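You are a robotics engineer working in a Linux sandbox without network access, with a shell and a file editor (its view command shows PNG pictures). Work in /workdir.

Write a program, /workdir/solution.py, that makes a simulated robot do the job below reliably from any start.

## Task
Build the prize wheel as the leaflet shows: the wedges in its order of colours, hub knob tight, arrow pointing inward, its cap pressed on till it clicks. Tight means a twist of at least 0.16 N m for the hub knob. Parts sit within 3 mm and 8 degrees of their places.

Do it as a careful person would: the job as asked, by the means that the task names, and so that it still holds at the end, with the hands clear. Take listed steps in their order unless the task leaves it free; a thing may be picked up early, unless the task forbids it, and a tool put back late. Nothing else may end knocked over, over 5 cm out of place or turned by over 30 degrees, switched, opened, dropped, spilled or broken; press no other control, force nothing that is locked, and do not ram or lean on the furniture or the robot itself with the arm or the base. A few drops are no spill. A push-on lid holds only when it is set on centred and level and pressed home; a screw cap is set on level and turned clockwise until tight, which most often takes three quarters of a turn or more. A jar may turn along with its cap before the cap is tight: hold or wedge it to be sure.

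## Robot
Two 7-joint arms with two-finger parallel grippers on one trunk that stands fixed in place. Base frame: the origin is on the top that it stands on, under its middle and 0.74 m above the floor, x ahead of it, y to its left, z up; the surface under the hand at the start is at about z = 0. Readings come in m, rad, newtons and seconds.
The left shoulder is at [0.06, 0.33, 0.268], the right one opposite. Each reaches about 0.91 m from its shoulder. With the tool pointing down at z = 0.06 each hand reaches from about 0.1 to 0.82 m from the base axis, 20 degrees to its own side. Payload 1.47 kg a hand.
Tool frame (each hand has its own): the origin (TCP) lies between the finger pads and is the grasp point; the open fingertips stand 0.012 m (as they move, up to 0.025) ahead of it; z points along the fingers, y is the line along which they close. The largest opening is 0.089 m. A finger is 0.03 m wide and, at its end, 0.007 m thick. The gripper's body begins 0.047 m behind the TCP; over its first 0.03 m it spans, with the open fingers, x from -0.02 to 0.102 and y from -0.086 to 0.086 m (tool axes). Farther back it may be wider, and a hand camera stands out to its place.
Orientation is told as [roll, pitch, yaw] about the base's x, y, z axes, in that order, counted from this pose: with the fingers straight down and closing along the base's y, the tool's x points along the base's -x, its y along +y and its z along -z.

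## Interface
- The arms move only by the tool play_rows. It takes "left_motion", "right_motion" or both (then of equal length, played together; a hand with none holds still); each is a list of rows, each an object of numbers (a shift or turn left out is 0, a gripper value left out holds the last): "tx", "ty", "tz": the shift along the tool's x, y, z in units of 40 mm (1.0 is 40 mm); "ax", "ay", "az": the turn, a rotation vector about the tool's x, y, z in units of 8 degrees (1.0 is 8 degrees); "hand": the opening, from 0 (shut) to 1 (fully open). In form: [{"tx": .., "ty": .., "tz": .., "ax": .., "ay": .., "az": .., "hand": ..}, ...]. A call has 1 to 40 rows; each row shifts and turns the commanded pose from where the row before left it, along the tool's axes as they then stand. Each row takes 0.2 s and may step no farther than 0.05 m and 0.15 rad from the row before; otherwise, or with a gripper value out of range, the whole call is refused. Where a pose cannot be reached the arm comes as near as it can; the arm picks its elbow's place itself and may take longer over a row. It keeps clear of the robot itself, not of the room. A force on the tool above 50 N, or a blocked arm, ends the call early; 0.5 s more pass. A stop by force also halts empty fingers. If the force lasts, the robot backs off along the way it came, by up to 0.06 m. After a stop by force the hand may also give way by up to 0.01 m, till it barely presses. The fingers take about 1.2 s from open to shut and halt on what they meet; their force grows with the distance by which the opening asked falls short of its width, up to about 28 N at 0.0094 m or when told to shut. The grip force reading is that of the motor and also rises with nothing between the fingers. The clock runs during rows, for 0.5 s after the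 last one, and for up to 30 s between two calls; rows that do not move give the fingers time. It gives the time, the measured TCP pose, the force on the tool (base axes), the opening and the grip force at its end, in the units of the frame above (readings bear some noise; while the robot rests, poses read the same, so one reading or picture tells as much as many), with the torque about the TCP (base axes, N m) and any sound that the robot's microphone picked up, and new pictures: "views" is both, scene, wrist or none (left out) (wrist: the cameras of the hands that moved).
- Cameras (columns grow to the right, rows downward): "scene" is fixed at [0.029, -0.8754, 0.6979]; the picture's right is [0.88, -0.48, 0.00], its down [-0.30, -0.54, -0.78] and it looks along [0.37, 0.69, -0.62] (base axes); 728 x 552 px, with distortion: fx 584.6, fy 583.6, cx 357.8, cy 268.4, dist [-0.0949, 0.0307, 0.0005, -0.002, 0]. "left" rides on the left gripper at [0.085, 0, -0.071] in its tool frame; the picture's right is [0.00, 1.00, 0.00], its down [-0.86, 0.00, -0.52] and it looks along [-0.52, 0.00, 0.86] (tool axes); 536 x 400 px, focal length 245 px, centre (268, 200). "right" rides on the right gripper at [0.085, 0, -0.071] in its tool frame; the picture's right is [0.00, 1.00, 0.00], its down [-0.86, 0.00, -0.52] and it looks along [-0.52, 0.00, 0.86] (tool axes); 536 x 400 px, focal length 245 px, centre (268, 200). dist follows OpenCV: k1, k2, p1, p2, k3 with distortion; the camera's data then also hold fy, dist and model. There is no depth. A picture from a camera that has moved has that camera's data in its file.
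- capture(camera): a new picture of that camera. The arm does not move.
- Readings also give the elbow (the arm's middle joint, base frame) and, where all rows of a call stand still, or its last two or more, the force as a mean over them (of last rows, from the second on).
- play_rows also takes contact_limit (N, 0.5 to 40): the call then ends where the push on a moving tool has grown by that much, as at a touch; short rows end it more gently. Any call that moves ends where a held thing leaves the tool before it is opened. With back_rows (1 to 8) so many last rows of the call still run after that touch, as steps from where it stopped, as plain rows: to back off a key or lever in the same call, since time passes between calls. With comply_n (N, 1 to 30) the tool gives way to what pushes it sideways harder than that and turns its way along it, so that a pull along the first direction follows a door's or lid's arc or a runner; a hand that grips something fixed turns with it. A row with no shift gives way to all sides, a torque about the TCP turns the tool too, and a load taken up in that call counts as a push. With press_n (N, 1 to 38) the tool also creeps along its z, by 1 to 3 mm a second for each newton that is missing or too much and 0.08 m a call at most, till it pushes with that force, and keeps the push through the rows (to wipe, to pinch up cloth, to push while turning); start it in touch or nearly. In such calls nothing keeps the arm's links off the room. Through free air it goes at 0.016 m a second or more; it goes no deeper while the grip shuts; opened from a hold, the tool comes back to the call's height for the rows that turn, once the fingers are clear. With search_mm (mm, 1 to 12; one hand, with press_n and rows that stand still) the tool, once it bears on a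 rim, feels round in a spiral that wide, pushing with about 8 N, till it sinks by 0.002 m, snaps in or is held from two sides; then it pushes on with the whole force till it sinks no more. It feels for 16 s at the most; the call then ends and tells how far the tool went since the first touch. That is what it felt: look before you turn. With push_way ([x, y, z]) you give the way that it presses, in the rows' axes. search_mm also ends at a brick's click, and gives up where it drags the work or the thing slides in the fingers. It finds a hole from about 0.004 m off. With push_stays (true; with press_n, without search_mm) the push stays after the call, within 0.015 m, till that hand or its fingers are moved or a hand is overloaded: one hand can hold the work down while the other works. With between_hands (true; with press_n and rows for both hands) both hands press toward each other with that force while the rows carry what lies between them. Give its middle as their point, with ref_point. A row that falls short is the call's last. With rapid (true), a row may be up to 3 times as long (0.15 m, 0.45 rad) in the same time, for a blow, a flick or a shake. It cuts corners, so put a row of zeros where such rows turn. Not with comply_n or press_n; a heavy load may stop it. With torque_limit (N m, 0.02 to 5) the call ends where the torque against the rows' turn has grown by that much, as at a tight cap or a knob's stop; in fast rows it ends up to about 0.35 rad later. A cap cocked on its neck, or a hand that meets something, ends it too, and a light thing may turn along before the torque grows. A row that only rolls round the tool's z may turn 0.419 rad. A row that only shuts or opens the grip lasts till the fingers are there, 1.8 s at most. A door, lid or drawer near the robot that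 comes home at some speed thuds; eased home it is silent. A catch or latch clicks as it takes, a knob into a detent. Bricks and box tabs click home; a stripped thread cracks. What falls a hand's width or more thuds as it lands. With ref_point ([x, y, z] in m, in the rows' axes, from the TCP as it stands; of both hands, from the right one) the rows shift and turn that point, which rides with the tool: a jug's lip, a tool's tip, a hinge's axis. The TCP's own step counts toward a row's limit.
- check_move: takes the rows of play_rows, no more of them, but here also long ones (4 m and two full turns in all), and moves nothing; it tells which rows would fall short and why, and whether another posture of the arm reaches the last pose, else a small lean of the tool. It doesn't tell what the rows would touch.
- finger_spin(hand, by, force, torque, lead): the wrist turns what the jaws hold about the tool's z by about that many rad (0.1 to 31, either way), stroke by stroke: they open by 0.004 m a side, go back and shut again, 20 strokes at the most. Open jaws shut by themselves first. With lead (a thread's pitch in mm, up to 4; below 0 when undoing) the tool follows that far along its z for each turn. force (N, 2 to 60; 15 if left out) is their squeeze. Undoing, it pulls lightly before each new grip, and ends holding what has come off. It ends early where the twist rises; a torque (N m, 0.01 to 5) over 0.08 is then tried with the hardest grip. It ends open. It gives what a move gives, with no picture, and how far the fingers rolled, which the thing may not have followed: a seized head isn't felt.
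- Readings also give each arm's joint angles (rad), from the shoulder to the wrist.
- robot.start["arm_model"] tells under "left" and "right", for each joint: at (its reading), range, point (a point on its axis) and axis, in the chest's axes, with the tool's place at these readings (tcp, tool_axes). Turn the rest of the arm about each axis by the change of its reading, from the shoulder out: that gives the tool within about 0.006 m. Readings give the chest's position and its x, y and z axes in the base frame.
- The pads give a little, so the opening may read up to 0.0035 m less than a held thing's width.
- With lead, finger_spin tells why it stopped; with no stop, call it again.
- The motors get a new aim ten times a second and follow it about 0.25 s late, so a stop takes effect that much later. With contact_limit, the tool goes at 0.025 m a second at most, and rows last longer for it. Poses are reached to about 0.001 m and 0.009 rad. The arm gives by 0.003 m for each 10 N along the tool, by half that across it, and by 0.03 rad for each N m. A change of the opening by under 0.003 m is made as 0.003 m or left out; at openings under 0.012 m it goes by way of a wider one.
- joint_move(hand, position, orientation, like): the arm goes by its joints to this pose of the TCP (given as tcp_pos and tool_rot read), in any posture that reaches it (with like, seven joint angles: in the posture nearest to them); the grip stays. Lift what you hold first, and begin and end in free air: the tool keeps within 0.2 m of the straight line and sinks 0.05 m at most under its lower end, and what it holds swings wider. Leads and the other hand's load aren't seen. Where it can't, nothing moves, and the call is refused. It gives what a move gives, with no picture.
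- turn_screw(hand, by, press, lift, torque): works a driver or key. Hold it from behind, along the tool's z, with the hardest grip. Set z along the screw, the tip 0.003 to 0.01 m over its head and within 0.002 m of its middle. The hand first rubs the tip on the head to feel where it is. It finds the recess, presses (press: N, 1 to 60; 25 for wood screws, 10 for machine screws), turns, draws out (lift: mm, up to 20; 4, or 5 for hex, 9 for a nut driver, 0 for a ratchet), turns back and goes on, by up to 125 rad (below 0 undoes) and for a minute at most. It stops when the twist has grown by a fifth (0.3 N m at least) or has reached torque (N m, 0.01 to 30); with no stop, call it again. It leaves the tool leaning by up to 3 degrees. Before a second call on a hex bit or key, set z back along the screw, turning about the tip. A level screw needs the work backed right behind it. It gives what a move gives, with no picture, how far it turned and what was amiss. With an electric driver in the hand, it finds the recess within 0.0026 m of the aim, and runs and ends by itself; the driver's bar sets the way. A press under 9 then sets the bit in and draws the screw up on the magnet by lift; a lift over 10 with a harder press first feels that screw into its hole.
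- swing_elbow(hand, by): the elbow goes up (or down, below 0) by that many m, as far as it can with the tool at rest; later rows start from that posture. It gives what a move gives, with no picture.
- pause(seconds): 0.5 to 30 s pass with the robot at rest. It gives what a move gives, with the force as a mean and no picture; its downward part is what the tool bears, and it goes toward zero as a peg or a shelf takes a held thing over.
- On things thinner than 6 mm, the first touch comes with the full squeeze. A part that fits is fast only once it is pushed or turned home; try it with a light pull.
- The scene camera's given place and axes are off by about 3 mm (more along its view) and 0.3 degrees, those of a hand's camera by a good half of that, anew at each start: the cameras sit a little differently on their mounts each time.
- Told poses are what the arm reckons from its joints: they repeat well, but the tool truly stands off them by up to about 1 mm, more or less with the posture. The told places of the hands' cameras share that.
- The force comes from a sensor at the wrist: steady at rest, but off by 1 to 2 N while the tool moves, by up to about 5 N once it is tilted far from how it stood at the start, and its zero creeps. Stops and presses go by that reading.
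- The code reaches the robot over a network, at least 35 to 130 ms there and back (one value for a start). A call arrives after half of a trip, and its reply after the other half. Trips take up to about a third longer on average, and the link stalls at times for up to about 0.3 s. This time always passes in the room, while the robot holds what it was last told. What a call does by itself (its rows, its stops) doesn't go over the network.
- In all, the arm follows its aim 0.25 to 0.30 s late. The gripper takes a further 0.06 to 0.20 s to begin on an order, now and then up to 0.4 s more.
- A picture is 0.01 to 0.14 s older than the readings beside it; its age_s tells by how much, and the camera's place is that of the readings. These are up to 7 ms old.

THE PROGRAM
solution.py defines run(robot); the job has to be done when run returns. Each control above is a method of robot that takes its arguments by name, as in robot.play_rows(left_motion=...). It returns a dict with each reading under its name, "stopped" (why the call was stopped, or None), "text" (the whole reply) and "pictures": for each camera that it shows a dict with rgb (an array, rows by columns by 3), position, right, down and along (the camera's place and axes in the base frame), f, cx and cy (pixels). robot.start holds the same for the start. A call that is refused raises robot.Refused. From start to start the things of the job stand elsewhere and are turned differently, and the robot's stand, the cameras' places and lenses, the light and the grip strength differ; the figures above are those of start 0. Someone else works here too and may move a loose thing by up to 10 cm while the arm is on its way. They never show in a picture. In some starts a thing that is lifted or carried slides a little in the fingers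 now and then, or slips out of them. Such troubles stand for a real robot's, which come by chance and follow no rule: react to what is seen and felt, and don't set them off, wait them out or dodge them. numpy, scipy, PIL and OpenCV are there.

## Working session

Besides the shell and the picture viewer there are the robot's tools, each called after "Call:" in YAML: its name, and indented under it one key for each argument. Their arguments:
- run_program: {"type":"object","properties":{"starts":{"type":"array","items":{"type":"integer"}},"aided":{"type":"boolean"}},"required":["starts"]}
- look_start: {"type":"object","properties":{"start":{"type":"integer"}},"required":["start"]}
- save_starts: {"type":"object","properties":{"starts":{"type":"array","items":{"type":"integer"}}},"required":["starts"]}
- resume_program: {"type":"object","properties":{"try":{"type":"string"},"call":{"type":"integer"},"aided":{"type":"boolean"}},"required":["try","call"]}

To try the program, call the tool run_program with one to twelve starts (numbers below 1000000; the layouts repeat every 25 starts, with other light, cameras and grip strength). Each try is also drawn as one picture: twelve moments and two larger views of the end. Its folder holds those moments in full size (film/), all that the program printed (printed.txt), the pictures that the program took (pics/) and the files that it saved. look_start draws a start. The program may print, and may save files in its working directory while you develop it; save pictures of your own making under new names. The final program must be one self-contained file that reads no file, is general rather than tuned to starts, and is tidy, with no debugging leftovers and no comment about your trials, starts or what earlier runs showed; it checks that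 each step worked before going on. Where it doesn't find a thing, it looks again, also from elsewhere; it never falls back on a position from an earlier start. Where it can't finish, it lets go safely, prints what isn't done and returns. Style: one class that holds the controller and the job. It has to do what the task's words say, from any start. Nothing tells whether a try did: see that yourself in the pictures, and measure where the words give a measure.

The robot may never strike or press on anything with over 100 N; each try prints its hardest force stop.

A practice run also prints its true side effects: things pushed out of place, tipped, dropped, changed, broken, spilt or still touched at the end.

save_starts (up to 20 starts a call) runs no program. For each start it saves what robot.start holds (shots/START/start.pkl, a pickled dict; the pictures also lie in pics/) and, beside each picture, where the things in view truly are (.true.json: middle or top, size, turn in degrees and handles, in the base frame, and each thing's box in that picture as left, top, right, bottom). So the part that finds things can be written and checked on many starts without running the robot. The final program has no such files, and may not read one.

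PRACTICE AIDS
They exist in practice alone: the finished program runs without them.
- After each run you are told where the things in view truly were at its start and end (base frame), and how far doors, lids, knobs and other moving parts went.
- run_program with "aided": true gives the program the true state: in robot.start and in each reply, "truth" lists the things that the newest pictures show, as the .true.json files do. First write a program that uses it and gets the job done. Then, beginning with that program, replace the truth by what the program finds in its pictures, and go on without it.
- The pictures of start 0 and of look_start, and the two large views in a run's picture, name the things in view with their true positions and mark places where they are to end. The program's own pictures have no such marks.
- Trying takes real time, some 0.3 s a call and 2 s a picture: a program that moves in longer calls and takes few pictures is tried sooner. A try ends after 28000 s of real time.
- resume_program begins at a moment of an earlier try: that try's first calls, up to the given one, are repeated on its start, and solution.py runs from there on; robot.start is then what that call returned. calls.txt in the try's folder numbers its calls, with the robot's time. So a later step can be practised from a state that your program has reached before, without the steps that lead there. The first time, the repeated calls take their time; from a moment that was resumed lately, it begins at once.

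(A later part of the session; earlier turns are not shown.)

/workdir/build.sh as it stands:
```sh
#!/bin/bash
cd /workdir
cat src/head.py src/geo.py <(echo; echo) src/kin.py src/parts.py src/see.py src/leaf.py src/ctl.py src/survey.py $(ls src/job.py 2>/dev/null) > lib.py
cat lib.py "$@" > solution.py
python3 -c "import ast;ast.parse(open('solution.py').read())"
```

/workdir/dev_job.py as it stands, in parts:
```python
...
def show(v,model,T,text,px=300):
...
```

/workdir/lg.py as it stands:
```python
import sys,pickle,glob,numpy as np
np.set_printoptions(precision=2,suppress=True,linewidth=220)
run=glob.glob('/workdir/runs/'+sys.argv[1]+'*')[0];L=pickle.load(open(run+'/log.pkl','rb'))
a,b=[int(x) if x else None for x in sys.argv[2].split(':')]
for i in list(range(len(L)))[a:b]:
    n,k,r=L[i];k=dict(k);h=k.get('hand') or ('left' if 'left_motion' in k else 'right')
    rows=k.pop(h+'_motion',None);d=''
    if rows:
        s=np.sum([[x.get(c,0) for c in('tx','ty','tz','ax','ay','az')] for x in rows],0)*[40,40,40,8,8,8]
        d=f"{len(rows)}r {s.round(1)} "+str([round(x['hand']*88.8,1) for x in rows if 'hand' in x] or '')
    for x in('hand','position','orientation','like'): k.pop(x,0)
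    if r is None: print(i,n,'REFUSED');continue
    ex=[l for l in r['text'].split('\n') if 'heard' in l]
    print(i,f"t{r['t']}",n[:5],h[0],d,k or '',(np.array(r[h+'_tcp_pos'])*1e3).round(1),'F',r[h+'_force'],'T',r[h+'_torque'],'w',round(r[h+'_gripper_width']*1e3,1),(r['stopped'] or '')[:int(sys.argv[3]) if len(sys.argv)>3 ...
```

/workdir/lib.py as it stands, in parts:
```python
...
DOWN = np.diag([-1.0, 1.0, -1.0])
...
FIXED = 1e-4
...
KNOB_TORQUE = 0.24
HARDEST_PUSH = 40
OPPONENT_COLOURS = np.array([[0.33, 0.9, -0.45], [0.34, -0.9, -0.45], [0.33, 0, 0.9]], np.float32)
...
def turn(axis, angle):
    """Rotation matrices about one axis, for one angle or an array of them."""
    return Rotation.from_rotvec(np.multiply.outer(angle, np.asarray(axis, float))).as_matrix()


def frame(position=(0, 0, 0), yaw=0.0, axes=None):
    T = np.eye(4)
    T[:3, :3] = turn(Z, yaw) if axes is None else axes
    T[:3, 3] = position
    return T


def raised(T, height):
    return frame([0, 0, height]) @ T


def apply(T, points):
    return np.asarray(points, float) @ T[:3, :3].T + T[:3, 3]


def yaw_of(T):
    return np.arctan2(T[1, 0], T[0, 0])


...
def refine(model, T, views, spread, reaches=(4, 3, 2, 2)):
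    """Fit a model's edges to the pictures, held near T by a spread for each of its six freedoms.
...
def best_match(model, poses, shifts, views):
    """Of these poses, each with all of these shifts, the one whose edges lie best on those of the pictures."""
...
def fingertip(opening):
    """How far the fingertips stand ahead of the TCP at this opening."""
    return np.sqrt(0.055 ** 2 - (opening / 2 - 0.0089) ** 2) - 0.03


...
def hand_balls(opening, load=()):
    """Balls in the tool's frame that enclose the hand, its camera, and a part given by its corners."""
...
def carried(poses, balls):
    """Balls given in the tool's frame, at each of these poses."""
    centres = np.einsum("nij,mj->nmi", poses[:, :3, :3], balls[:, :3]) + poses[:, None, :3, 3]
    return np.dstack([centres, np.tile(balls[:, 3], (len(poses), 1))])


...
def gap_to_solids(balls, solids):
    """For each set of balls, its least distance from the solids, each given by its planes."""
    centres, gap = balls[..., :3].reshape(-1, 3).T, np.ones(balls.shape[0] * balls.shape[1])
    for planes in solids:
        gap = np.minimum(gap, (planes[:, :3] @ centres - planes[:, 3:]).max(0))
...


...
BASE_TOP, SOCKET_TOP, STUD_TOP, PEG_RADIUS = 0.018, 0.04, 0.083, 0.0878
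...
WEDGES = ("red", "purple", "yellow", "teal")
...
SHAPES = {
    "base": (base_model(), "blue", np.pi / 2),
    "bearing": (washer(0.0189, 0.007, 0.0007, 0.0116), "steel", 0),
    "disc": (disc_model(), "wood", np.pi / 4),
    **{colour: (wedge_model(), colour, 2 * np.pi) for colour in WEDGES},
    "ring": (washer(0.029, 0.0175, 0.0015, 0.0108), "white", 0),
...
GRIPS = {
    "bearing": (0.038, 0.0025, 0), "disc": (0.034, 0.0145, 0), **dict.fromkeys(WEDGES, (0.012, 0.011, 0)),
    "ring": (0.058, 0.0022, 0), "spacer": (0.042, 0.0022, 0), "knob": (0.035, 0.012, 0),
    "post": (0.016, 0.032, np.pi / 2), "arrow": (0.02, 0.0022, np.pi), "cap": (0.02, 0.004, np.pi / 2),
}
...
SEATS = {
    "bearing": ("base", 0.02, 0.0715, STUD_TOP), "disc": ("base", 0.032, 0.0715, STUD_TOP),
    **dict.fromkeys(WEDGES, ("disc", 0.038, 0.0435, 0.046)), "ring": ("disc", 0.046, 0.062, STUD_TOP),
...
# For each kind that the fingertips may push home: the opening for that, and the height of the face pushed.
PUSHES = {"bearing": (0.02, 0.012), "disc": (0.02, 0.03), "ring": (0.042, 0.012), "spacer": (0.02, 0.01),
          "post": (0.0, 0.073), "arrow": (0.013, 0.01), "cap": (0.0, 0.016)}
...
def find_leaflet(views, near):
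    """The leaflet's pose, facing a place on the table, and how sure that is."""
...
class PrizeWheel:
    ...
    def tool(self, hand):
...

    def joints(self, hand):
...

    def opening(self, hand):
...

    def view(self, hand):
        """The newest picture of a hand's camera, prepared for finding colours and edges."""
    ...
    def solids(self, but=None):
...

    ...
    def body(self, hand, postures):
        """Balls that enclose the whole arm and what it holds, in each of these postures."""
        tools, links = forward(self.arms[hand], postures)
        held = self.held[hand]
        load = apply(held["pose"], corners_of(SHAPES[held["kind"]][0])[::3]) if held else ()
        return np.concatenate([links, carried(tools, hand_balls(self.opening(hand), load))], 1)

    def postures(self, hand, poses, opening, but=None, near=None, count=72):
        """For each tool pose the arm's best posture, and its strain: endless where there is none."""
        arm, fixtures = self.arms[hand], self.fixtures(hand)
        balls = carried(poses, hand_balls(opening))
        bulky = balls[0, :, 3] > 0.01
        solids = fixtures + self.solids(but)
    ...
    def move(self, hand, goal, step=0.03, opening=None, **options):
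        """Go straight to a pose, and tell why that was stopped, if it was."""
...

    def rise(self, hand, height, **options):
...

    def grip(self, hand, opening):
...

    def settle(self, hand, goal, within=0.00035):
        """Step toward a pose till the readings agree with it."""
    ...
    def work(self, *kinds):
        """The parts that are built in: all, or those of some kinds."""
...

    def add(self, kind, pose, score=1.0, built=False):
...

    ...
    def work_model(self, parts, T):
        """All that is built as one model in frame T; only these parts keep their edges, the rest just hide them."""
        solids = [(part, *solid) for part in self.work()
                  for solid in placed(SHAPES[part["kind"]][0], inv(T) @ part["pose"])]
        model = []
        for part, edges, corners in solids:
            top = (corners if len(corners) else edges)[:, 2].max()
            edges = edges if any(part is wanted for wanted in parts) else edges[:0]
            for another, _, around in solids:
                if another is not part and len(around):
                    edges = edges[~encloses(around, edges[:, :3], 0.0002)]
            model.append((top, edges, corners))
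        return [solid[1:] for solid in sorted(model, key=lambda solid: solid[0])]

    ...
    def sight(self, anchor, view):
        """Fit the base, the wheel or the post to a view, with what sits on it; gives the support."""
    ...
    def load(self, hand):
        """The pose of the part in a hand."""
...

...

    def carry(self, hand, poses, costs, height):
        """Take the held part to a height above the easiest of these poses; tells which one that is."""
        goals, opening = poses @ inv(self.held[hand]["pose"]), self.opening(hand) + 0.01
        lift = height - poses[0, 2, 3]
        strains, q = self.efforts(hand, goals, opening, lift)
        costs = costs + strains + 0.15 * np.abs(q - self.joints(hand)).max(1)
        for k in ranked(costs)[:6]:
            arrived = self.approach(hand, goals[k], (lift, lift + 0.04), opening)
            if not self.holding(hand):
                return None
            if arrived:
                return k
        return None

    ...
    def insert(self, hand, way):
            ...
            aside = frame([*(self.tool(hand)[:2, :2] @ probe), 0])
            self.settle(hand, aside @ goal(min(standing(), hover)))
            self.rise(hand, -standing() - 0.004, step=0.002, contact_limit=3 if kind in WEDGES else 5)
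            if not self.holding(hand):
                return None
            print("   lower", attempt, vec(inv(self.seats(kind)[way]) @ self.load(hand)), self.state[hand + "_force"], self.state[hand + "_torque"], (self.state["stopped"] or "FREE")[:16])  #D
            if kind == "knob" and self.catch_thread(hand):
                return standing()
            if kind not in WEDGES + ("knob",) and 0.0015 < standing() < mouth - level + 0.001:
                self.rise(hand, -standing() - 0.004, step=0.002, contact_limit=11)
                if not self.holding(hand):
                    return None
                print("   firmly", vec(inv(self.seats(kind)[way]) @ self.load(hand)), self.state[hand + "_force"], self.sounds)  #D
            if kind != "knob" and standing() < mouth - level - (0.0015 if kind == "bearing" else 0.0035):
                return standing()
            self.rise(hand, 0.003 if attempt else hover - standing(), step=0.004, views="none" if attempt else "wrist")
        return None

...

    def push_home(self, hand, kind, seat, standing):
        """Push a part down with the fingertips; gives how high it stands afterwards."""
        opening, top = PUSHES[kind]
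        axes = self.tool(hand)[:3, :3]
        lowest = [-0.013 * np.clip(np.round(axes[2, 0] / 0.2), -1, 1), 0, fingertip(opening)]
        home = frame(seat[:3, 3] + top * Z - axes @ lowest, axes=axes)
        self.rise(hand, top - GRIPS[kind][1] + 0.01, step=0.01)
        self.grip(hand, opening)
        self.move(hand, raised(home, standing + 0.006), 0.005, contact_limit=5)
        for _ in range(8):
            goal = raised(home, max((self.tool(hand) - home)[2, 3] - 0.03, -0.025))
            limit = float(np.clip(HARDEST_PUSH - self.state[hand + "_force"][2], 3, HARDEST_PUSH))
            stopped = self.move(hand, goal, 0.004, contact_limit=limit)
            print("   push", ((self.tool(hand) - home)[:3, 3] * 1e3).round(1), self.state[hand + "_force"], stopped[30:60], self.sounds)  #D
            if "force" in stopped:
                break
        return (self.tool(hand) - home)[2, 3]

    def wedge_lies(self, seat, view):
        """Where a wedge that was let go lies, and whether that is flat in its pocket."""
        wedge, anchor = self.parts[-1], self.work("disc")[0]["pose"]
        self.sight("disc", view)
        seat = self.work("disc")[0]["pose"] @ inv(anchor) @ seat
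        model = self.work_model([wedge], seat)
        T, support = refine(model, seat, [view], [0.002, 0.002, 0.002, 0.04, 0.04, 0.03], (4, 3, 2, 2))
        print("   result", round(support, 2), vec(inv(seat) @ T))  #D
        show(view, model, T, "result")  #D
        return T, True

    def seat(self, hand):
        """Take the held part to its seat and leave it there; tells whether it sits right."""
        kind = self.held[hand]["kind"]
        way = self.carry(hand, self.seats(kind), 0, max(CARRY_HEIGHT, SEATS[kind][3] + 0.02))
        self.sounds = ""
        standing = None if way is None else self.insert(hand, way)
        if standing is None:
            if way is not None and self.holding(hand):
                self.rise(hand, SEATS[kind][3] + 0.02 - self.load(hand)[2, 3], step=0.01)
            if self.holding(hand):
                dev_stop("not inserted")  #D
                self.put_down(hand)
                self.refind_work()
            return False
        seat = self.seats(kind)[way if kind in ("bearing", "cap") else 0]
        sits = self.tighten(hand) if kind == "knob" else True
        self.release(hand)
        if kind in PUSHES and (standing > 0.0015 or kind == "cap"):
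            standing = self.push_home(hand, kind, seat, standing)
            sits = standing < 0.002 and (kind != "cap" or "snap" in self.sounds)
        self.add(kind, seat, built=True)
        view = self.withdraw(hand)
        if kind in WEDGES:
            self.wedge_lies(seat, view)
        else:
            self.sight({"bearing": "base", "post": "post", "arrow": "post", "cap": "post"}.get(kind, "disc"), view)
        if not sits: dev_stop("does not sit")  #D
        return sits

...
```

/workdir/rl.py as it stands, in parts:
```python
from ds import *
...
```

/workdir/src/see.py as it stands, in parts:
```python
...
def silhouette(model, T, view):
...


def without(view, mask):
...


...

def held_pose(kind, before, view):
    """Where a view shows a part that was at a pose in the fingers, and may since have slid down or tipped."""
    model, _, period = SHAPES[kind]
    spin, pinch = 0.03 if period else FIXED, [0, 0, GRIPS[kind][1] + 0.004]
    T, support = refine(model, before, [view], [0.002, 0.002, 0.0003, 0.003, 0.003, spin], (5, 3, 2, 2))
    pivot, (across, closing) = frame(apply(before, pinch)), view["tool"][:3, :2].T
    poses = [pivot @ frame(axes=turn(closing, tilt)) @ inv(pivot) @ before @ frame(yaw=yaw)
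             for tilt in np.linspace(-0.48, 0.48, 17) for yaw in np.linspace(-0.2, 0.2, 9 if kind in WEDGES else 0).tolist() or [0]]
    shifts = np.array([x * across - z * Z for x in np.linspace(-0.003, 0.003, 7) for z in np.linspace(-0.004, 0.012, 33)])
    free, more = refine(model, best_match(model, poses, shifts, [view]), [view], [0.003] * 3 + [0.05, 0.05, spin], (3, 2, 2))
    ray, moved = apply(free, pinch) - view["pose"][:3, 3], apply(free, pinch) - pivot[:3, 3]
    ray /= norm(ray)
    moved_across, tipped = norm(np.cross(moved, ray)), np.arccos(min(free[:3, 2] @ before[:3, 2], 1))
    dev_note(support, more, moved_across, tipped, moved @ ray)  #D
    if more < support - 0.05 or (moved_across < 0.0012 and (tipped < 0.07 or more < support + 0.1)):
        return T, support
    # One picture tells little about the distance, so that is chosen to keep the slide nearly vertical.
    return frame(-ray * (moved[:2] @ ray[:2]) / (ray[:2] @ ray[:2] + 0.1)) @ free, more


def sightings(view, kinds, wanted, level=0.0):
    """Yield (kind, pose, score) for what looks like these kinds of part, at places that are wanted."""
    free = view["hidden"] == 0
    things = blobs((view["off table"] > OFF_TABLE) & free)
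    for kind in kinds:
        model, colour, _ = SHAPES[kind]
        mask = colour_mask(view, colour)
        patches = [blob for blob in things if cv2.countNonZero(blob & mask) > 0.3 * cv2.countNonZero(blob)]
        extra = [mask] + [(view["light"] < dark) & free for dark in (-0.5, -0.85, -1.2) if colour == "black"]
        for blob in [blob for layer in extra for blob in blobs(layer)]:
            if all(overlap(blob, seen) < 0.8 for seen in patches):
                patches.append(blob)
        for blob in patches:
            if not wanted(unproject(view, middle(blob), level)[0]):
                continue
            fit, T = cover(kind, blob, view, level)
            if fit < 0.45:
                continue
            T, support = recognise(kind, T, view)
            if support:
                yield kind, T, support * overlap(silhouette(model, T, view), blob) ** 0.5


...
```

```bash
cd /workdir && python3 - <<'E'
p='src/see.py';s=open(p).read()
i=s.index('def held_pose');j=s.index('def sightings(view')
s=s[:i]+'''def held_pose(kind, before, view):
    """Where a view shows a part that was at a pose in the fingers, and may since have slid down or tipped."""
    model, _, period = SHAPES[kind]
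    spin, pinch = 0.03 if period else FIXED, [0, 0, GRIPS[kind][1] + 0.004]
    T, support = refine(model, before, [view], [0.002, 0.002, 0.0003, 0.003, 0.003, spin], (5, 3, 2, 2))
    pivot, (across, closing) = frame(apply(before, pinch)), view["tool"][:3, :2].T
    poses = [pivot @ frame(axes=turn(closing, tilt)) @ inv(pivot) @ before @ frame(yaw=yaw)
             for tilt in np.linspace(-0.48, 0.48, 17) for yaw in (np.linspace(-0.2, 0.2, 9) if kind in WEDGES else [0])]
    shifts = np.array([x * across - z * Z for x in np.linspace(-0.003, 0.003, 7) for z in np.linspace(-0.004, 0.012, 33)])
    free, more = refine(model, best_match(model, poses, shifts, [view]), [view], [0.003] * 3 + [0.05, 0.05, spin], (3, 2, 2))
    moved, ray = apply(free, pinch) - pivot[:3, 3], apply(free, pinch) - view["pose"][:3, 3]
    ray /= norm(ray)
    changed = norm(np.cross(moved, ray)) > 0.0012 or free[:3, 2] @ before[:3, 2] < np.cos(0.06)
    print("      fits", np.round([support, more, norm(np.cross(moved, ray)) * 1e3, moved @ ray * 1e3], 2), vec(inv(before) @ T), vec(inv(before) @ free))  #D
    if not changed or more < support + (0.1 if norm((T - before)[:3, 3]) < 0.0012 else -0.05):
        return T, support
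    # One picture tells little about the distance, so that is chosen to keep the slide nearly vertical.
    return frame(-ray * (moved[:2] @ ray[:2]) / (ray[:2] @ ray[:2] + 0.1)) @ free, more


'''+s[j:]
open(p,'w').write(s)
p='src/job.py';s=open(p).read()
i=s.index('        held = self.held[hand]\n        model, _, period = SHAPES[held["kind"]]');j=s.index('    def carry(')
s=s[:i]+'''        held = self.held[hand]
        model, before = SHAPES[held["kind"]][0], view["tool"] @ held["pose"]
        T, support = held_pose(held["kind"], before, view)
        print("   in hand", round(support, 2), vec(inv(before) @ T), self.opening(hand), "SLID" * bool(norm((T - before)[:3, 3]) > 0.0012 or T[:3, 2] @ before[:3, 2] < 0.999))  #D
        show(view, model, T, held["kind"])  #D
        held["pose"] = inv(view["tool"]) @ T
        return without(view, silhouette(model, T, view))

'''+s[j:]
s=s.replace('0.0015 < standing() < mouth - level + 0.001:','0.0015 < standing() < clear - level + 0.001:')
s=s.replace('''standing() < mouth - level - (0.0015 if kind == "bearing" else 0.0035):''','''standing() < mouth - level - 0.0035:''')
i=s.index('    def push_home');j=s.index('    def wedge_lies')
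s=s[:i]+'''    def push_home(self, hand, kind, seat, standing):
        """Push a part down with the fingertips, upright if the arm can; gives how high it stands afterwards."""
        (opening, top), axes = PUSHES[kind], self.tool(hand)[:3, :3]
        upright = turn(Z, np.arctan2(-axes[0, 1], axes[1, 1])) @ DOWN
        home = frame(seat[:3, 3] + (top + fingertip(opening)) * Z, axes=upright)
        q, cost = self.postures(hand, home[None], opening, near=self.joints(hand), count=180)
        if not np.isfinite(cost[0]) or np.abs(q[0] - self.joints(hand)).max() > 1.0:
            lowest = [-0.014 * np.clip(np.round(axes[2, 0] / 0.2), -1, 1), 0, fingertip(opening)]
            home = frame(seat[:3, 3] + top * Z - axes @ lowest, axes=axes)
        self.rise(hand, top - GRIPS[kind][1] + 0.012, step=0.01)
        self.grip(hand, opening)
        for _ in range(3):
            self.move(hand, raised(home, standing + 0.008), 0.005, contact_limit=5)
            self.settle(hand, raised(home, standing + 0.008), 0.0006)
            for stroke in [0.016] + [0.03] * 7:
                limit = float(np.clip(HARDEST_PUSH - self.state[hand + "_force"][2], 3, 40))
                stopped = self.move(hand, raised(home, max((self.tool(hand) - home)[2, 3] - stroke, -0.025)), 0.004, contact_limit=limit)
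                standing = (self.tool(hand) - home)[2, 3]
                print("   push", ((self.tool(hand) - home)[:3, 3] * 1e3).round(1), round(home[2, 2], 2), self.state[hand + "_force"], self.opening(hand), stopped[30:60], self.sounds)  #D
                if "force" in stopped:
                    break
            if standing < 0.003 and (kind != "cap" or "snap" in self.sounds):
                return True
        return False

'''+s[j:]
s=s.replace('''            standing = self.push_home(hand, kind, seat, standing)
            sits = standing < 0.002 and (kind != "cap" or "snap" in self.sounds)
''','''            sits = self.push_home(hand, kind, seat, standing)
''')
s=s.replace("upright if the arm can; gives how high it stands afterwards.","upright if the arm can; tells whether it went home.")
open(p,'w').write(s)
p='src/parts.py';s=open(p).read()
s=s.replace('"bearing": ("base", 0.02, 0.0715, STUD_TOP)','"bearing": ("base", 0.02, 0.0765, STUD_TOP)')
open(p,'w').write(s)
p='src/head.py';s=open(p).read()
s=s.replace('HARDEST_PUSH = 40','HARDEST_PUSH = 44')
open(p,'w').write(s)
E
./build.sh dev_job.py; cat > t17.py <<'E'
import lib
from rl import *
def vec(T): return (np.r_[T[:3,3],Rotation.from_matrix(T[:3,:3]).as_rotvec()]*1e3).round(1)
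lib.vec=vec
w,L,V=load('015_start30');w.state=L[20][2];P=inv(w.tool('right'))@frame([.1706,-.0863,.0001]);P[1,3]=0
for i in (25,27,31):
    B=V[i]['tool']@P;T,s=held_pose('bearing',B,V[i]);print(s,vec(inv(B)@T))
E
python3 t17.py
```

```text
      fits [0.64 0.75 1.82 1.5 ] [ 1.9  0.6 -0.  -0.2  0.3 -0. ] [ 0.3  0.  -2.3  0.1  3.6  0. ]
0.75 [ 0.1 -0.1 -2.6  0.1  3.6  0. ]
      fits [0.67 0.75 1.83 1.58] [ 1.9  0.9 -0.  -0.1  0.3 -0. ] [ 0.3  0.  -2.4 -6.9  3.4 -0. ]
0.75 [ 0.  -0.1 -2.7 -6.9  3.4 -0. ]
      fits [0.63 0.74 1.84 1.65] [ 1.8  0.9 -0.  -0.1  0.3 -0. ] [ 0.2  0.  -2.5 -5.8  2.8 -0. ]
0.7368421052631579 [ 0.  -0.1 -2.7 -5.8  2.8 -0. ]
```

Call:
run_program:
  starts: [27,29,30,32]

```text
start 27: the program ran to its end; ended at 186 s after 134 calls; force stops 0; side effects: pw wedge3 is still touched; picture: runs/017_start27/film.png
truly, at the start (base frame, m): wheel base middle [0.418, -0.027, 0.042], turned -96.0 degrees; thrust bearing middle [0.184, -0.386, 0.006], turned -11.0 degrees; wheel disc middle [0.41, -0.314, 0.015], turned -87.0 degrees; teal wedge middle [0.352, 0.258, 0.013], turned -112.0 degrees; purple wedge middle [0.562, 0.26, 0.013], turned 96.0 degrees; red wedge middle [0.239, 0.216, 0.013], turned -87.0 degrees; teal wedge middle [0.587, 0.423, 0.013], turned -52.0 degrees; yellow wedge middle [0.192, -0.082, 0.013], turned -175.0 degrees; red wedge middle [0.327, 0.474, 0.013], turned 178.0 degrees; keeper ring middle [0.147, -0.483, 0.006], turned -155.0 degrees; brass spacer middle [0.427, -0.5, 0.005], turned -30.0 degrees; pointer post middle [0.514, 0.139, 0.037], turned -93.0 degrees; pointer arrow middle [0.244, -0.56, 0.005], turned 130.0 degrees; hub knob middle [0.2, -0.21, 0.014], turned 82.0 degrees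; pointer cap middle [0.696, -0.394, 0.008], turned -54.0 degrees; leaflet middle [0.683, -0.02, 0.133], turned -90.0 degrees
truly, at the end (base frame, m): wheel base middle [0.418, -0.027, 0.042], turned -96.0 degrees; wheel disc middle [0.418, -0.028, 0.047], turned -51.0 degrees; teal wedge middle [0.352, 0.258, 0.013], turned -112.0 degrees; yellow wedge middle [0.215, 0.418, 0.013], turned -164.0 degrees; purple wedge middle [0.562, 0.26, 0.013], turned 96.0 degrees; red wedge middle [0.476, -0.002, 0.08], turned 24.0 degrees; teal wedge middle [0.587, 0.423, 0.013], turned -52.0 degrees; yellow wedge middle [0.192, -0.082, 0.013], turned -175.0 degrees; red wedge middle [0.327, 0.474, 0.013], turned 178.0 degrees; keeper ring middle [0.147, -0.483, 0.006], turned -155.0 degrees; brass spacer middle [0.427, -0.5, 0.005], turned -30.0 degrees; pointer post middle [0.514, 0.139, 0.037], turned -93.0 degrees; pointer arrow middle [0.244, -0.56, 0.005], turned 130.0 degrees; hub knob middle [0.2, -0.21, 0.014], turned 82.0 degrees; pointer cap middle [0.696, -0.394, 0.008], turned -54.0 degrees; leaflet middle [0.683, -0.02, 0.133], turned -90.0 degrees
wall 435 cpu 15 built 3 (why)
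                       ^^^^^^^^^^^^^^^^^^^^^^^^^^^^
KeyboardInterrupt: not inserted

start 29: the program ran to its end; ended at 74 s after 46 calls; force stops 0; side effects: none; picture: runs/017_start29/film.png
truly, at the start (base frame, m): wheel base middle [0.363, 0.075, 0.042], turned -87.0 degrees; thrust bearing middle [0.148, 0.061, 0.006], turned 73.0 degrees; wheel disc middle [0.384, -0.208, 0.015], turned -77.0 degrees; teal wedge middle [0.372, 0.274, 0.013], turned -34.0 degrees; yellow wedge middle [0.296, 0.583, 0.013], turned -71.0 degrees; purple wedge middle [0.401, 0.535, 0.013], turned -91.0 degrees; red wedge middle [0.165, 0.253, 0.013], turned 117.0 degrees; teal wedge middle [0.557, 0.557, 0.013], turned -135.0 degrees; yellow wedge middle [0.183, 0.392, 0.013], turned -66.0 degrees; purple wedge middle [0.317, 0.407, 0.013], turned 179.0 degrees; red wedge middle [0.601, 0.414, 0.013], turned 97.0 degrees; keeper ring middle [0.164, -0.155, 0.006], turned 175.0 degrees; brass spacer middle [0.275, -0.395, 0.005], turned 88.0 degrees; pointer post middle [0.493, 0.228, 0.037], turned -92.0 degrees; pointer arrow middle [0.422, -0.457, 0.005], turned -68.0 degrees; hub knob middle [0.174, -0.258, 0.014], turned 71.0 degrees
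truly, at the end (base frame, m): wheel base middle [0.363, 0.075, 0.042], turned -87.0 degrees; thrust bearing middle [0.363, 0.075, 0.07], turned 77.0 degrees; wheel disc middle [0.384, -0.208, 0.015], turned -77.0 degrees; teal wedge middle [0.372, 0.274, 0.013], turned -34.0 degrees; purple wedge middle [0.401, 0.535, 0.013], turned -91.0 degrees; red wedge middle [0.165, 0.253, 0.013], turned 117.0 degrees; teal wedge middle [0.557, 0.557, 0.013], turned -135.0 degrees; yellow wedge middle [0.183, 0.392, 0.013], turned -66.0 degrees; purple wedge middle [0.317, 0.407, 0.013], turned 179.0 degrees; red wedge middle [0.601, 0.414, 0.013], turned 97.0 degrees; keeper ring middle [0.164, -0.155, 0.006], turned 175.0 degrees; brass spacer middle [0.275, -0.395, 0.005], turned 88.0 degrees; pointer arrow middle [0.422, -0.457, 0.005], turned -68.0 degrees; hub knob middle [0.174, -0.258, 0.014], turned 71.0 degrees; pointer cap middle [0.402, -0.384, 0.008], turned -127.0 degrees; leaflet middle [0.633, 0.08, 0.133], turned -90.0 degrees
wall 133 cpu 12 built 2 (why)
                       ^^^^^^^^^^^^^^^^^^^^^^^^^^^^
KeyboardInterrupt: does not sit

start 30: the program ran to its end; ended at 203 s after 141 calls; force stops 0; side effects: pw wedge7 is still touched; picture: runs/017_start30/film.png
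truly, at the start (base frame, m): wheel base middle [0.406, 0.075, 0.042], turned -96.0 degrees; wheel disc middle [0.444, -0.2, 0.015], turned -80.0 degrees; teal wedge middle [0.397, 0.267, 0.013], turned 0.0 degrees; yellow wedge middle [0.29, 0.529, 0.013], turned 142.0 degrees; purple wedge middle [0.394, 0.409, 0.013], turned 15.0 degrees; red wedge middle [0.166, 0.208, 0.013], turned -172.0 degrees; teal wedge middle [0.624, 0.542, 0.013], turned 21.0 degrees; yellow wedge middle [0.219, 0.321, 0.013], turned 105.0 degrees; purple wedge middle [0.453, 0.52, 0.013], turned -171.0 degrees; red wedge middle [0.6, 0.366, 0.013], turned -113.0 degrees; brass spacer middle [0.165, -0.308, 0.005], turned -115.0 degrees; pointer post middle [0.409, 0.336, 0.037], turned -82.0 degrees; pointer arrow middle [0.436, -0.407, 0.005], turned -165.0 degrees; hub knob middle [0.354, -0.38, 0.014], turned -16.0 degrees; pointer cap middle [0.654, -0.189, 0.008], turned 34.0 degrees; leaflet middle [0.682, 0.077, 0.133], turned -90.0 degrees
truly, at the end (base frame, m): wheel base middle [0.406, 0.075, 0.042], turned -96.0 degrees; wheel disc middle [0.406, 0.075, 0.047], turned -6.0 degrees; teal wedge middle [0.397, 0.267, 0.013], turned 0.0 degrees; yellow wedge middle [0.29, 0.529, 0.013], turned 142.0 degrees; purple wedge middle [0.394, 0.409, 0.013], turned 15.0 degrees; red wedge middle [0.166, 0.208, 0.013], turned -172.0 degrees; teal wedge middle [0.624, 0.542, 0.013], turned 21.0 degrees; yellow wedge middle [0.219, 0.321, 0.013], turned 105.0 degrees; purple wedge middle [0.453, 0.52, 0.013], turned -171.0 degrees; red wedge middle [0.467, 0.089, 0.08], turned 12.0 degrees; brass spacer middle [0.165, -0.308, 0.005], turned -115.0 degrees; pointer post middle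 [0.409, 0.336, 0.037], turned -82.0 degrees; pointer arrow middle [0.436, -0.407, 0.005], turned -165.0 degrees; hub knob middle [0.354, -0.38, 0.014], turned -16.0 degrees; pointer cap middle [0.654, -0.189, 0.008], turned 34.0 degrees; leaflet middle [0.682, 0.077, 0.133], turned -90.0 degrees
wall 417 cpu 17 built 3 (why)
                       ^^^^^^^^^^^^^^^^^^^^^^^^^^^^
KeyboardInterrupt: not inserted

start 32: the program ran to its end; ended at 204 s after 141 calls; force stops 0; side effects: pw wedge3 is still touched; picture: runs/017_start32/film.png
truly, at the start (base frame, m): wheel base middle [0.406, 0.074, 0.042], turned -93.0 degrees; thrust bearing middle [0.256, -0.341, 0.006], turned 157.0 degrees; wheel disc middle [0.412, -0.221, 0.015], turned -88.0 degrees; teal wedge middle [0.272, 0.277, 0.013], turned 4.0 degrees; yellow wedge middle [0.154, 0.432, 0.013], turned 107.0 degrees; purple wedge middle [0.529, 0.348, 0.013], turned -177.0 degrees; red wedge middle [0.211, 0.099, 0.013], turned 57.0 degrees; teal wedge middle [0.612, 0.478, 0.013], turned -177.0 degrees; yellow wedge middle [0.356, 0.503, 0.013], turned 69.0 degrees; purple wedge middle [0.392, 0.294, 0.013], turned 171.0 degrees; red wedge middle [0.468, 0.502, 0.013], turned -107.0 degrees; keeper ring middle [0.291, -0.437, 0.006], turned -143.0 degrees; brass spacer middle [0.469, -0.448, 0.005], turned 162.0 degrees; pointer post middle [0.482, 0.244, 0.037], turned -64.0 degrees; pointer arrow middle [0.223, -0.139, 0.005], turned 1.0 degrees; hub knob middle [0.613, -0.425, 0.014], turned 0.0 degrees
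truly, at the end (base frame, m): wheel base middle [0.406, 0.074, 0.042], turned -93.0 degrees; wheel disc middle [0.406, 0.073, 0.047], turned -94.0 degrees; teal wedge middle [0.272, 0.277, 0.013], turned 4.0 degrees; yellow wedge middle [0.154, 0.432, 0.013], turned 107.0 degrees; purple wedge middle [0.529, 0.348, 0.013], turned -177.0 degrees; red wedge middle [0.428, 0.132, 0.081], turned 69.0 degrees; teal wedge middle [0.612, 0.478, 0.013], turned -177.0 degrees; yellow wedge middle [0.356, 0.503, 0.013], turned 69.0 degrees; purple wedge middle [0.392, 0.294, 0.013], turned 171.0 degrees; red wedge middle [0.468, 0.502, 0.013], turned -107.0 degrees; keeper ring middle [0.291, -0.437, 0.006], turned -143.0 degrees; brass spacer middle [0.469, -0.448, 0.005], turned 162.0 degrees; pointer post middle [0.482, 0.244, 0.037], turned -64.0 degrees; pointer arrow middle [0.223, -0.139, 0.005], turned 1.0 degrees; hub knob middle [0.613, -0.425, 0.014], turned 0.0 degrees; pointer cap middle [0.591, -0.195, 0.008], turned -38.0 degrees
wall 480 cpu 19 built 3 (why)
                       ^^^^^^^^^^^^^^^^^^^^^^^^^^^^
KeyboardInterrupt: not inserted
```

```bash
cd /workdir && cat > o.sh <<'E'
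#!/bin/bash
grep -v '^  File\|^    [a-z^~]\|^Trace\|^   *[~^]\|^stock\|      fits' runs/$1*/out.txt | sed 's/  */ /g' | cut -c1-${2:-200}
E
chmod +x o.sh; for s in 27 29; do echo == $s; ./o.sh 017_start$s; done; ./o.sh 017_start30 | grep -v "lower [3-9]\|lower 1[0-9]"
```

```text
== 27
socket votes [0.19, 0.21, 0.88, 0.24]
t=22.3 c11 bearing right 4.42 direct lean -0.35 yaw -2.75
 seen 0.88 [-1.1 -0.1 -0. -0. 0. 0. ]
 at grasp 0.74 [ 183.6 -386.7 0. -0. -0. -0. ] [ 0.2 -0.1 -0.1 -0. 6. -0.1] 
 in hand 0.77 [ 0.8 -0.1 0.1 0.1 0.6 0. ] 0.0371 
 sight base 0.81 [0.3 1.9 1.1 0.4 0. 0.6] 0.3
 in hand 0.78 [ 0. -0. 0.1 -0. 0.4 -0. ] 0.0371 
 sight base 0.86 [-0.1 -0.2 -0.1 -0.1 0.1 -1. ] 0.2
 lower 0 [ 0.5 -0. 51.1 -1.4 1.8 0.2] [0.1, 0.2, 0.1] [0.02, -0.01, 0.0] stopped in row 1
 firmly [ 1.4 -0.6 49.4 -2.1 -0.1 -0.8] [1.2, 2.3, -0.5] 
 push [ 0.5 1. 49.2] -1.0 [-4.2, -2.8, 13.8] 0.0208 
 push [ 3.2 2.2 40.6] -1.0 [-0.7, -1.4, 3.4] 0.023 the force on the tool changed 
 push [ 2.1 -0.6 40.2] -1.0 [-2.5, -5.6, 14.2] 0.0205 
 push [ 2. 1.3 16.6] -1.0 [-2.9, -6.1, 23.6] 0.0211 
 push [-0.2 2.3 -0.6] -1.0 [-3.7, -3.1, 10.2] 0.0205 the force on the tool changed 
 sight base 0.81 [-0.4 -0.2 -0.2 0.1 -0.1 0.2] -0.0
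t=68.7 c37 disc right 0.97 direct lean 0.0 yaw 2.36
 sight base 0.87 [-0.3 0.4 -0. -0.2 0.3 -0.7] -0.0
 seen 0.9 [-0.1 0.5 -0.3 -0. -0. -1.8]
 at grasp 0.79 [ 410.2 -314.3 -0. -0. -0. 56.1] [ 0.3 -0.2 -0.2 4. 1. -0.1] 
 in hand 0.84 [ 0.1 0.3 0.2 -0.8 -0.6 0.8] 0.0326 
 in hand 0.85 [ 0. -0. 0. -0.2 0.1 0. ] 0.0326 
 lower 0 [-0.2 0.8 0.6 8.2 -2.4 -0.2] [0.1, 0.1, -1.6] [-0.02, 0.01, 0.01] stopped in row 2
 sight disc 0.69 [ 0.1 0.3 0.2 -0.3 0.3 -121.5] 32.2
t=99.7 c56 red right 1.1 direct lean 0.0 yaw 0.39
 seen 0.81 [-0.1 0.9 -0. 0. -0. 3. ]
 at grasp 0.93 [ 240.3 189.1 0. 0. -0. -1515.3] [ 0. 0.4 0.5 0. -4. -0. ] 
 in hand 0.82 [-0.4 0.2 0. 0.4 0.1 1.4] 0.0122 
 sight disc 0.65 [ 0.4 0.3 -0.8 0.6 0.1 -146.6] 31.4
 in hand 0.85 [-0.1 -0. 0.1 -0.2 -0.1 -1.3] 0.0122 
 sight disc 0.73 [ -0.1 -0.1 0.6 -0.6 -0.1 -47.8] 31.9
 lower 0 [-0.5 -0.2 4.5 -1.4 0.9 -1.4] [0.1, -0.1, 0.5] [-0.02, 0.03, -0.01] stopped in row 6
 in hand 0.87 [-0.1 0.1 0.3 -0.1 0.5 16.2] 0.0122 
 sight disc 0.61 [-0.7 0. 0. 0. -0. 61.5] 32.0
 lower 1 [ 0.4 -0.1 3.5 -1.6 1.4 6.3] [0.0, 0.3, 0.7] [-0.04, -0.05, 0.01] stopped in row 6
 lower 2 [-0.4 0.3 3.4 -1.4 -0.9 -2.7] [0.0, 0.1, 0.8] [-0.03, -0.02, 0.01] stopped in row 4
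 lower 3 [ 1.5 0.1 3.3 2.9 -6. -2.7] [-0.2, 0.0, 0.7] [-0.01, -0.01, 0.01] stopped in row 5
 lower 4 [ 0. 0.8 3.3 -2.4 -0.5 -2.7] [-0.1, 0.0, 1.0] [-0.01, -0.04, 0.0] stopped in row 5
 lower 5 [ 0.2 -0.6 3.5 -2.3 -0.5 6.3] [0.1, 0.2, 1.0] [-0.02, -0.02, 0.0] stopped in row 4
 lower 6 [-0.9 1.5 3.5 0. -2.6 2.3] [-0.1, 0.2, 0.7] [-0.05, -0.02, 0.0] stopped in row 4
 lower 7 [ 1.7 -1. 3.2 0. -2.6 2.3] [0.0, -0.1, 0.8] [0.0, -0.01, 0.0] stopped in row 4
 lower 8 [-0.3 0.9 3.6 -6.1 3.4 2.3] [0.2, 0.1, 0.9] [-0.02, -0.01, 0.0] stopped in row 4
 lower 9 [ 0.7 -1. 3.3 -0.6 8.6 2.3] [0.4, 0.0, 1.1] [-0.02, 0.0, 0.0] stopped in row 5
 lower 10 [-0.9 -0.1 3.4 -1.7 -4. -6.7] [-0.1, 0.0, 1.1] [-0.03, 0.0, 0.0] stopped in row 5
 lower 11 [ 1.6 0.5 3.2 -0.5 6.4 1.3] [0.0, 0.0, 1.0] [-0.06, 0.01, 0.0] stopped in row 5
 lower 12 [-2.2 1.7 3.6 4.7 0.8 1.3] [0.1, 0.2, 1.0] [-0.02, -0.04, 0.01] stopped in row 4
 lower 13 [ 2.2 -0.5 3.2 4.7 0.8 1.3] [-0.1, 0.0, 1.2] [-0.03, -0.01, 0.0] stopped in row 5
KeyboardInterrupt: not inserted
== 29
socket votes [0.16, 0.16, 0.16, 0.89]
t=21.1 c9 bearing left 2.33 direct lean -0.2 yaw -2.75
 seen 0.85 [ 0.9 0.2 -0. 0. 0. 0. ]
 at grasp 0.87 [147. 61. 0.3 -0. -0. 0. ] [ 0.3 0.8 0.1 -2. -1. -0.1] 
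 in hand 0.85 [-0.3 -0.1 0.1 -0. -0.1 -0. ] 0.0377 
 sight base 0.96 [-0. -2.8 -0. -0.4 -0.7 -3.3] 0.1
 in hand 0.8 [ 0.1 -0.1 0. -0. -0.2 0. ] 0.0377 
 sight base 1.0 [ 0.5 0.6 -0.2 -0.1 -0.2 0.1] -0.1
 lower 0 [-0.1 0.2 50.8 -1.9 0.3 -2.1] [-0.2, -0.1, 0.1] [0.03, 0.01, -0.01] stopped in row 1
 firmly [ 0.3 -0.1 48.1 -2.7 -1.5 -2.1] [2.1, -1.2, -2.9] 
 push [ 1. -1.2 46.5] -0.98 [-2.5, 2.1, 14.2] 0.0201 
 push [ 3. -2.7 44.9] -0.98 [-0.3, -0.5, 0.5] 0.0167 the force on the tool changed 
 push [ 0.7 -1.2 45.3] -0.98 [-5.6, 3.9, 18.1] 0.0201 
 push [ 1.8 -2.7 44.9] -0.98 [-0.5, 0.9, 2.1] 0.0143 the force on the tool changed 
 push [ 0.8 -1.1 45. ] -0.98 [-4.9, 3.4, 17.0] 0.0201 
 push [ 2. -2.4 44.1] -0.98 [0.1, 0.6, 1.8] 0.0269 the force on the tool changed 
 sight base 0.68 [ 0. -1. 0.1 0.6 1.1 -1.3] 0.1
KeyboardInterrupt: does not sit
socket votes [0.18, 0.15, 0.85, 0.14]
t=18.3 c9 bearing right 1.96 direct lean 0.0 yaw 1.96
 seen 0.9 [ 1.6 0.2 -0. 0. 0. 0. ]
 at grasp 0.04 [170.7 -86.6 -0. 0. 0. 0. ] [-0.1 0.2 -0.5 2. 3. -1.5] 
t=29.5 c15 bearing right 1.85 direct lean 0.0 yaw 1.96
 seen 0.0 [7. 6.9 0. 0. 0. 0. ]
t=31.2 c17 bearing left 3.12 direct lean -0.2 yaw 2.36
 seen 0.83 [-0.2 -0.9 -0. 0. 0. 0. ]
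 at grasp 0.73 [ 122.2 -172.1 -0.2 -0. -0. -0. ] [-0.3 -0.2 0.1 -0.6 1. -3.1] 
 in hand 0.75 [ 0.2 0.1 0.1 -0.5 0.5 -0. ] 0.0373 
 sight base 0.87 [ 0.9 -0.2 0.2 0. 0.1 5.3] -0.2
 in hand 0.78 [-0. 0.1 0.1 -0.4 0.5 -0. ] 0.0373 
 sight base 0.87 [-0.2 0.2 0. -0.2 0. -0.2] -0.1
 lower 0 [ 0.4 -0.4 50.6 -2.5 -0.5 1.7] [0.5, -0.2, -0.6] [-0.04, -0.01, 0.0] stopped in row 1
 firmly [ 0.4 -0.4 48.7 -2.5 -0.5 1.7] [-0.1, 0.3, 0.3] 
 push [ 0.5 -0.7 46.7] -1.0 [-5.1, 3.3, 13.4] 0.0205 
 push [ 2.3 -1.5 21. ] -1.0 [-4.9, 2.0, 20.7] 0.0185 
 push [ 2.1 -1.9 0.4] -1.0 [-8.3, 4.8, 40.1] 0.0172 
 push [ 1.9 -2.1 0.5] -1.0 [-1.3, 0.5, 2.7] 0.0158 the force on the tool changed 
 sight base 0.81 [ 0.5 -0.2 -0.1 0.2 -0.3 0.4] -0.2
t=73.7 c40 disc left 0.96 direct lean 0.0 yaw -3.14
 sight base 0.9 [-0.7 0.4 0. -0. 0.4 -1.7] -0.2
 seen 0.86 [-0. -0.6 -0.3 -0. 0. 2.2]
 at grasp 0.74 [ 443.3 -200.3 0. -0. -0. 175.7] [-0.1 0.5 0.3 2. 0. 2.1] 
 in hand 0.8 [ 0.1 0. 0.1 -1.9 1.6 1.1] 0.034 
 in hand 0.77 [-0. 0. -0. -0.5 0.4 0. ] 0.034 
 lower 0 [ 0.3 0.4 -0. -4.4 4.2 6.9] [0.0, -0.1, -1.6] [0.0, 0.0, 0.0] stopped in row 2
 sight disc 0.69 [ 0. -0. 0. -0.3 0.3 389.2] 31.8
t=114.2 c60 red left 1.39 direct lean 0.0 yaw -0.39
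 seen 0.94 [ 0.1 0.1 -0.1 0. -0. 5.6]
 at grasp 0.93 [ 589.9 340.6 -0.1 -0. -0. -1963.9] [ 0.2 0.1 0.1 3. -2. -0.2] 
 in hand 0.95 [ 0.1 0.1 0. -0.3 0.3 0.2] 0.0119 
 sight disc 0.55 [ 0.5 0.5 0.1 0.3 -0.1 -377.5] 31.9
 in hand 0.76 [-0.2 -0.1 0.1 -0.3 0.2 2.5] 0.0119 
 sight disc 0.7 [ 0.3 -0.4 -0.3 0.1 -0. -145.5] 31.7
 lower 0 [-0.7 0.1 4.6 -0.1 -1.5 0.2] [0.5, -0.1, 0.4] [0.01, 0.02, -0.01] stopped in row 6
 in hand 0.83 [ -0.1 0. 0.2 -0.1 0.4 -22.5] 0.0119 
 sight disc 0.63 [ -0.9 -0.1 -0. 0. -0. -353.9] 31.6
 lower 1 [-0. 0.6 3.2 3. -0.8 3.6] [-0.1, 0.0, 0.9] [0.01, 0.0, -0.01] stopped in row 6
 lower 2 [-0.8 -0.7 3.3 3. -0.8 3.6] [0.1, -0.1, 0.8] [0.02, -0.02, -0.01] stopped in row 4
KeyboardInterrupt: not inserted
```

```bash
cd /workdir && python3 - <<'E'
p='src/job.py';s=open(p).read()
s=s.replace("top = (corners if len(corners) else edges)[:, 2].max()","top = corners[:, 2].max() if len(corners) else edges[:, 2].max() + 0.001")
open(p,'w').write(s)
p='src/parts.py';s=open(p).read()
s=s.replace('PUSHES = {"bearing": (0.02, 0.012), "disc": (0.02, 0.03), "ring": (0.042, 0.012), "spacer": (0.02, 0.01),','PUSHES = {"bearing": (0.026, 0.012), "disc": (0.022, 0.03), "ring": (0.042, 0.012), "spacer": (0.024, 0.01),')
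open(p,'w').write(s)
E
./build.sh dev_job.py; python3 lg.py 017_start29 22:30 20; cat > t17.py <<'E'
import lib
from rl import *
w,L,V=load('017_start29');w.state=L[25][2];hand='left'
w.leaflet=find_leaflet([V['left'],V['right']],np.array([.363,.075,0]))[0];w.add('base',frame([.363,.075,0],0.05),built=True)
axes=w.tool(hand)[:3,:3];up=turn(Z,np.arctan2(-axes[0,1],axes[1,1]))@DOWN
print(w.joints(hand),w.arms[hand]['limits'].T)
for z in (.032,.06,.09):
  for op in (.02,.026):
    home=frame([.363,.075,z+fingertip(op)],axes=up);print(z,op,w.postures(hand,home[None],op,near=w.joints(hand),count=180))
    b=carried(home[None],hand_balls(op));bulky=b[0,:,3]>.01;print(gap_to_solids(b[:,bulky],w.solids()),gap_to_solids(b[:,~bulky],w.solids()))
E
python3 t17.py
```

```text
22 t41.8 play_ l 1r [ 0.2 -0.8  0.6  0.1 -0.1 -0.1]   [359.7  74.4 114.1] F [-0.3, 0.1, -1.0] T [-0.01, -0.04, 0.01] w 37.7 
23 t42.6 play_ l 1r [-0.1 -0.4 -0.8 -0.4  0.1 -0. ]   [360.2  75.3 115.9] F [0.0, 0.0, -0.2] T [0.0, -0.01, 0.01] w 37.7 
24 t45.2 play_ l 36r [14.   0.  69.6 -0.   0.  -0. ]  {'contact_limit': 5} [359.8  75.   99.7] F [-0.2, -0.1, 0.1] T [0.03, 0.01, -0.01] w 37.7 stopped in row 10 (l
25 t46.9 play_ l 28r [10.9  0.1 53.7  0.   0.  -0. ]  {'contact_limit': 11} [360.2  74.7  97. ] F [2.1, -1.2, -2.9] T [0.0, -0.05, -0.01] w 37.7 stopped in row 5 (le
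26 t48.1 play_ l 1r [0 0 0 0 0 0] [50.0]  [360.2  74.8  98.2] F [-0.4, 0.1, -0.5] T [-0.01, -0.05, 0.0] w 49.6 
27 t49.3 play_ l 3r [ -4.3  -0.  -21.1   0.   -0.    0. ]   [360.1  74.6 119.5] F [-0.1, 0.2, -0.3] T [-0.01, -0.01, 0.0] w 50.0 
28 t50.7 play_ l 1r [0 0 0 0 0 0] [20.0]  [360.1  74.5 119.3] F [-0.3, 0.1, -0.3] T [0.0, -0.03, -0.01] w 20.1 
29 t51.8 play_ l 2r [-6.2  0.   5.4  0.  -0.   0. ]  {'contact_limit': 5} [353.9  77.3 114.8] F [-0.2, -0.1, -0.6] T [0.02, -0.02, 0.01] w 20.1 
[ 0.892  0.091 -0.22   2.316  0.101  0.929  0.253] [[-3.054 -2.025 -3.054 -0.052 -3.054 -1.658 -3.054]
 [ 3.054  2.059  3.054  3.159  3.054  3.107  3.054]]
0.032 0.02 (array([[0., 0., 0., 0., 0., 0., 0.]]), array([inf]))
[-0.] [0.003]
0.032 0.026 (array([[ 0.999,  0.084, -0.295,  2.514,  0.047,  0.548,  0.314]]), array([4.839]))
[0.003] [0.006]
0.06 0.02 (array([[ 0.624,  0.005,  0.075,  2.499, -0.001,  0.638,  0.349]]), array([4.424]))
[0.021] [0.003]
0.06 0.026 (array([[ 0.63 ,  0.005,  0.07 ,  2.499, -0.001,  0.637,  0.349]]), array([3.45]))
[0.021] [0.006]
0.09 0.02 (array([[ 0.705, -0.067, -0.006,  2.473, -0.001,  0.735,  0.349]]), array([2.484]))
[0.051] [0.007]
0.09 0.026 (array([[ 0.705, -0.066, -0.006,  2.473, -0.001,  0.735,  0.349]]), array([2.365]))
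[0.051] [0.008]
```

```bash
cd /workdir && sed -i 's/q, cost = self.postures(hand, home\[None\], opening, near=self.joints(hand), count=180)/q, cost = self.postures(hand, raised(home, 0.03)[None], opening, near=self.joints(hand), count=180)/' src/job.py && ./build.sh dev_job.py && cat > t17.py <<'E'
import lib
from rl import *
def vec(T): return (np.r_[T[:3,3],Rotation.from_matrix(T[:3,:3]).as_rotvec()]*1e3).round(1)
lib.vec=vec;lib.show=lambda *a:0
import glob
for s in (27,30,32):
    w,L,V=load(f'017_start{s}');f=sorted(glob.glob(f'runs/017_start{s}/self*.pkl'),key=lambda x:int(x.split('self')[1][:-4]))[-1]
    c=int(f.split('self')[1][:-4]);vars(w).update(pickle.load(open(f,'rb')))
    for i in [i for i in V if isinstance(i,int) and i>=c]:
        v=V[i]
        if norm(v['tool'][:2,3]-w.work('disc')[0]['pose'][:2,3])<.11:
            w.sight('disc',v);print(s,i,np.degrees(yaw_of(w.work('disc')[0]['pose']))%45)
E
python3 t17.py
```

```text
   sight disc 0.84 [ -0.1   0.   -0.   -0.1  -0.1 119.5] 32.2
27 55 38.44951336434592
   sight disc 0.64 [ 0.4 -0.  -0.2  0.1  0.2  0.6] 32.0
27 63 38.481538949489746
   sight disc 0.72 [-0.1  0.1  0.1 -0.   0.   0.3] 32.0
27 65 38.50107517895225
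   sight disc 0.67 [-0.7  0.3  0.  -0.  -0.   4.1] 32.1
27 71 38.73649762376462
   sight disc 0.79 [  -0.     0.    -0.    -0.2    0.  -382.9] 31.8
30 59 39.5225269294967
   sight disc 0.63 [0.3 0.7 0.3 0.6 0.1 1. ] 32.1
30 69 39.57778386603
   sight disc 0.72 [ 0.2 -0.4 -0.2  0.3 -0.1  0.9] 31.9
30 71 39.62795154964951
   sight disc 0.69 [-0.9 -0.  -0.2 -0.1  0.  -1.3] 31.7
30 77 39.55564034788917
   sight disc 0.81 [ -0.   -0.1  -0.1   0.2  -0.2 130.4] 31.4
32 53 41.25583868110449
   sight disc 0.59 [ 0.2 -0.1  0.1  0.2  0.3  0. ] 31.5
32 61 41.257177166953376
   sight disc 0.7 [-0.4  0.1 -0.3 -0.1  0.2  0.9] 31.2
32 63 41.307110164244946
   sight disc 0.74 [-0.3 -0.4  0.2  0.  -0.1 11.8] 31.4
32 66 41.98354408527894
```

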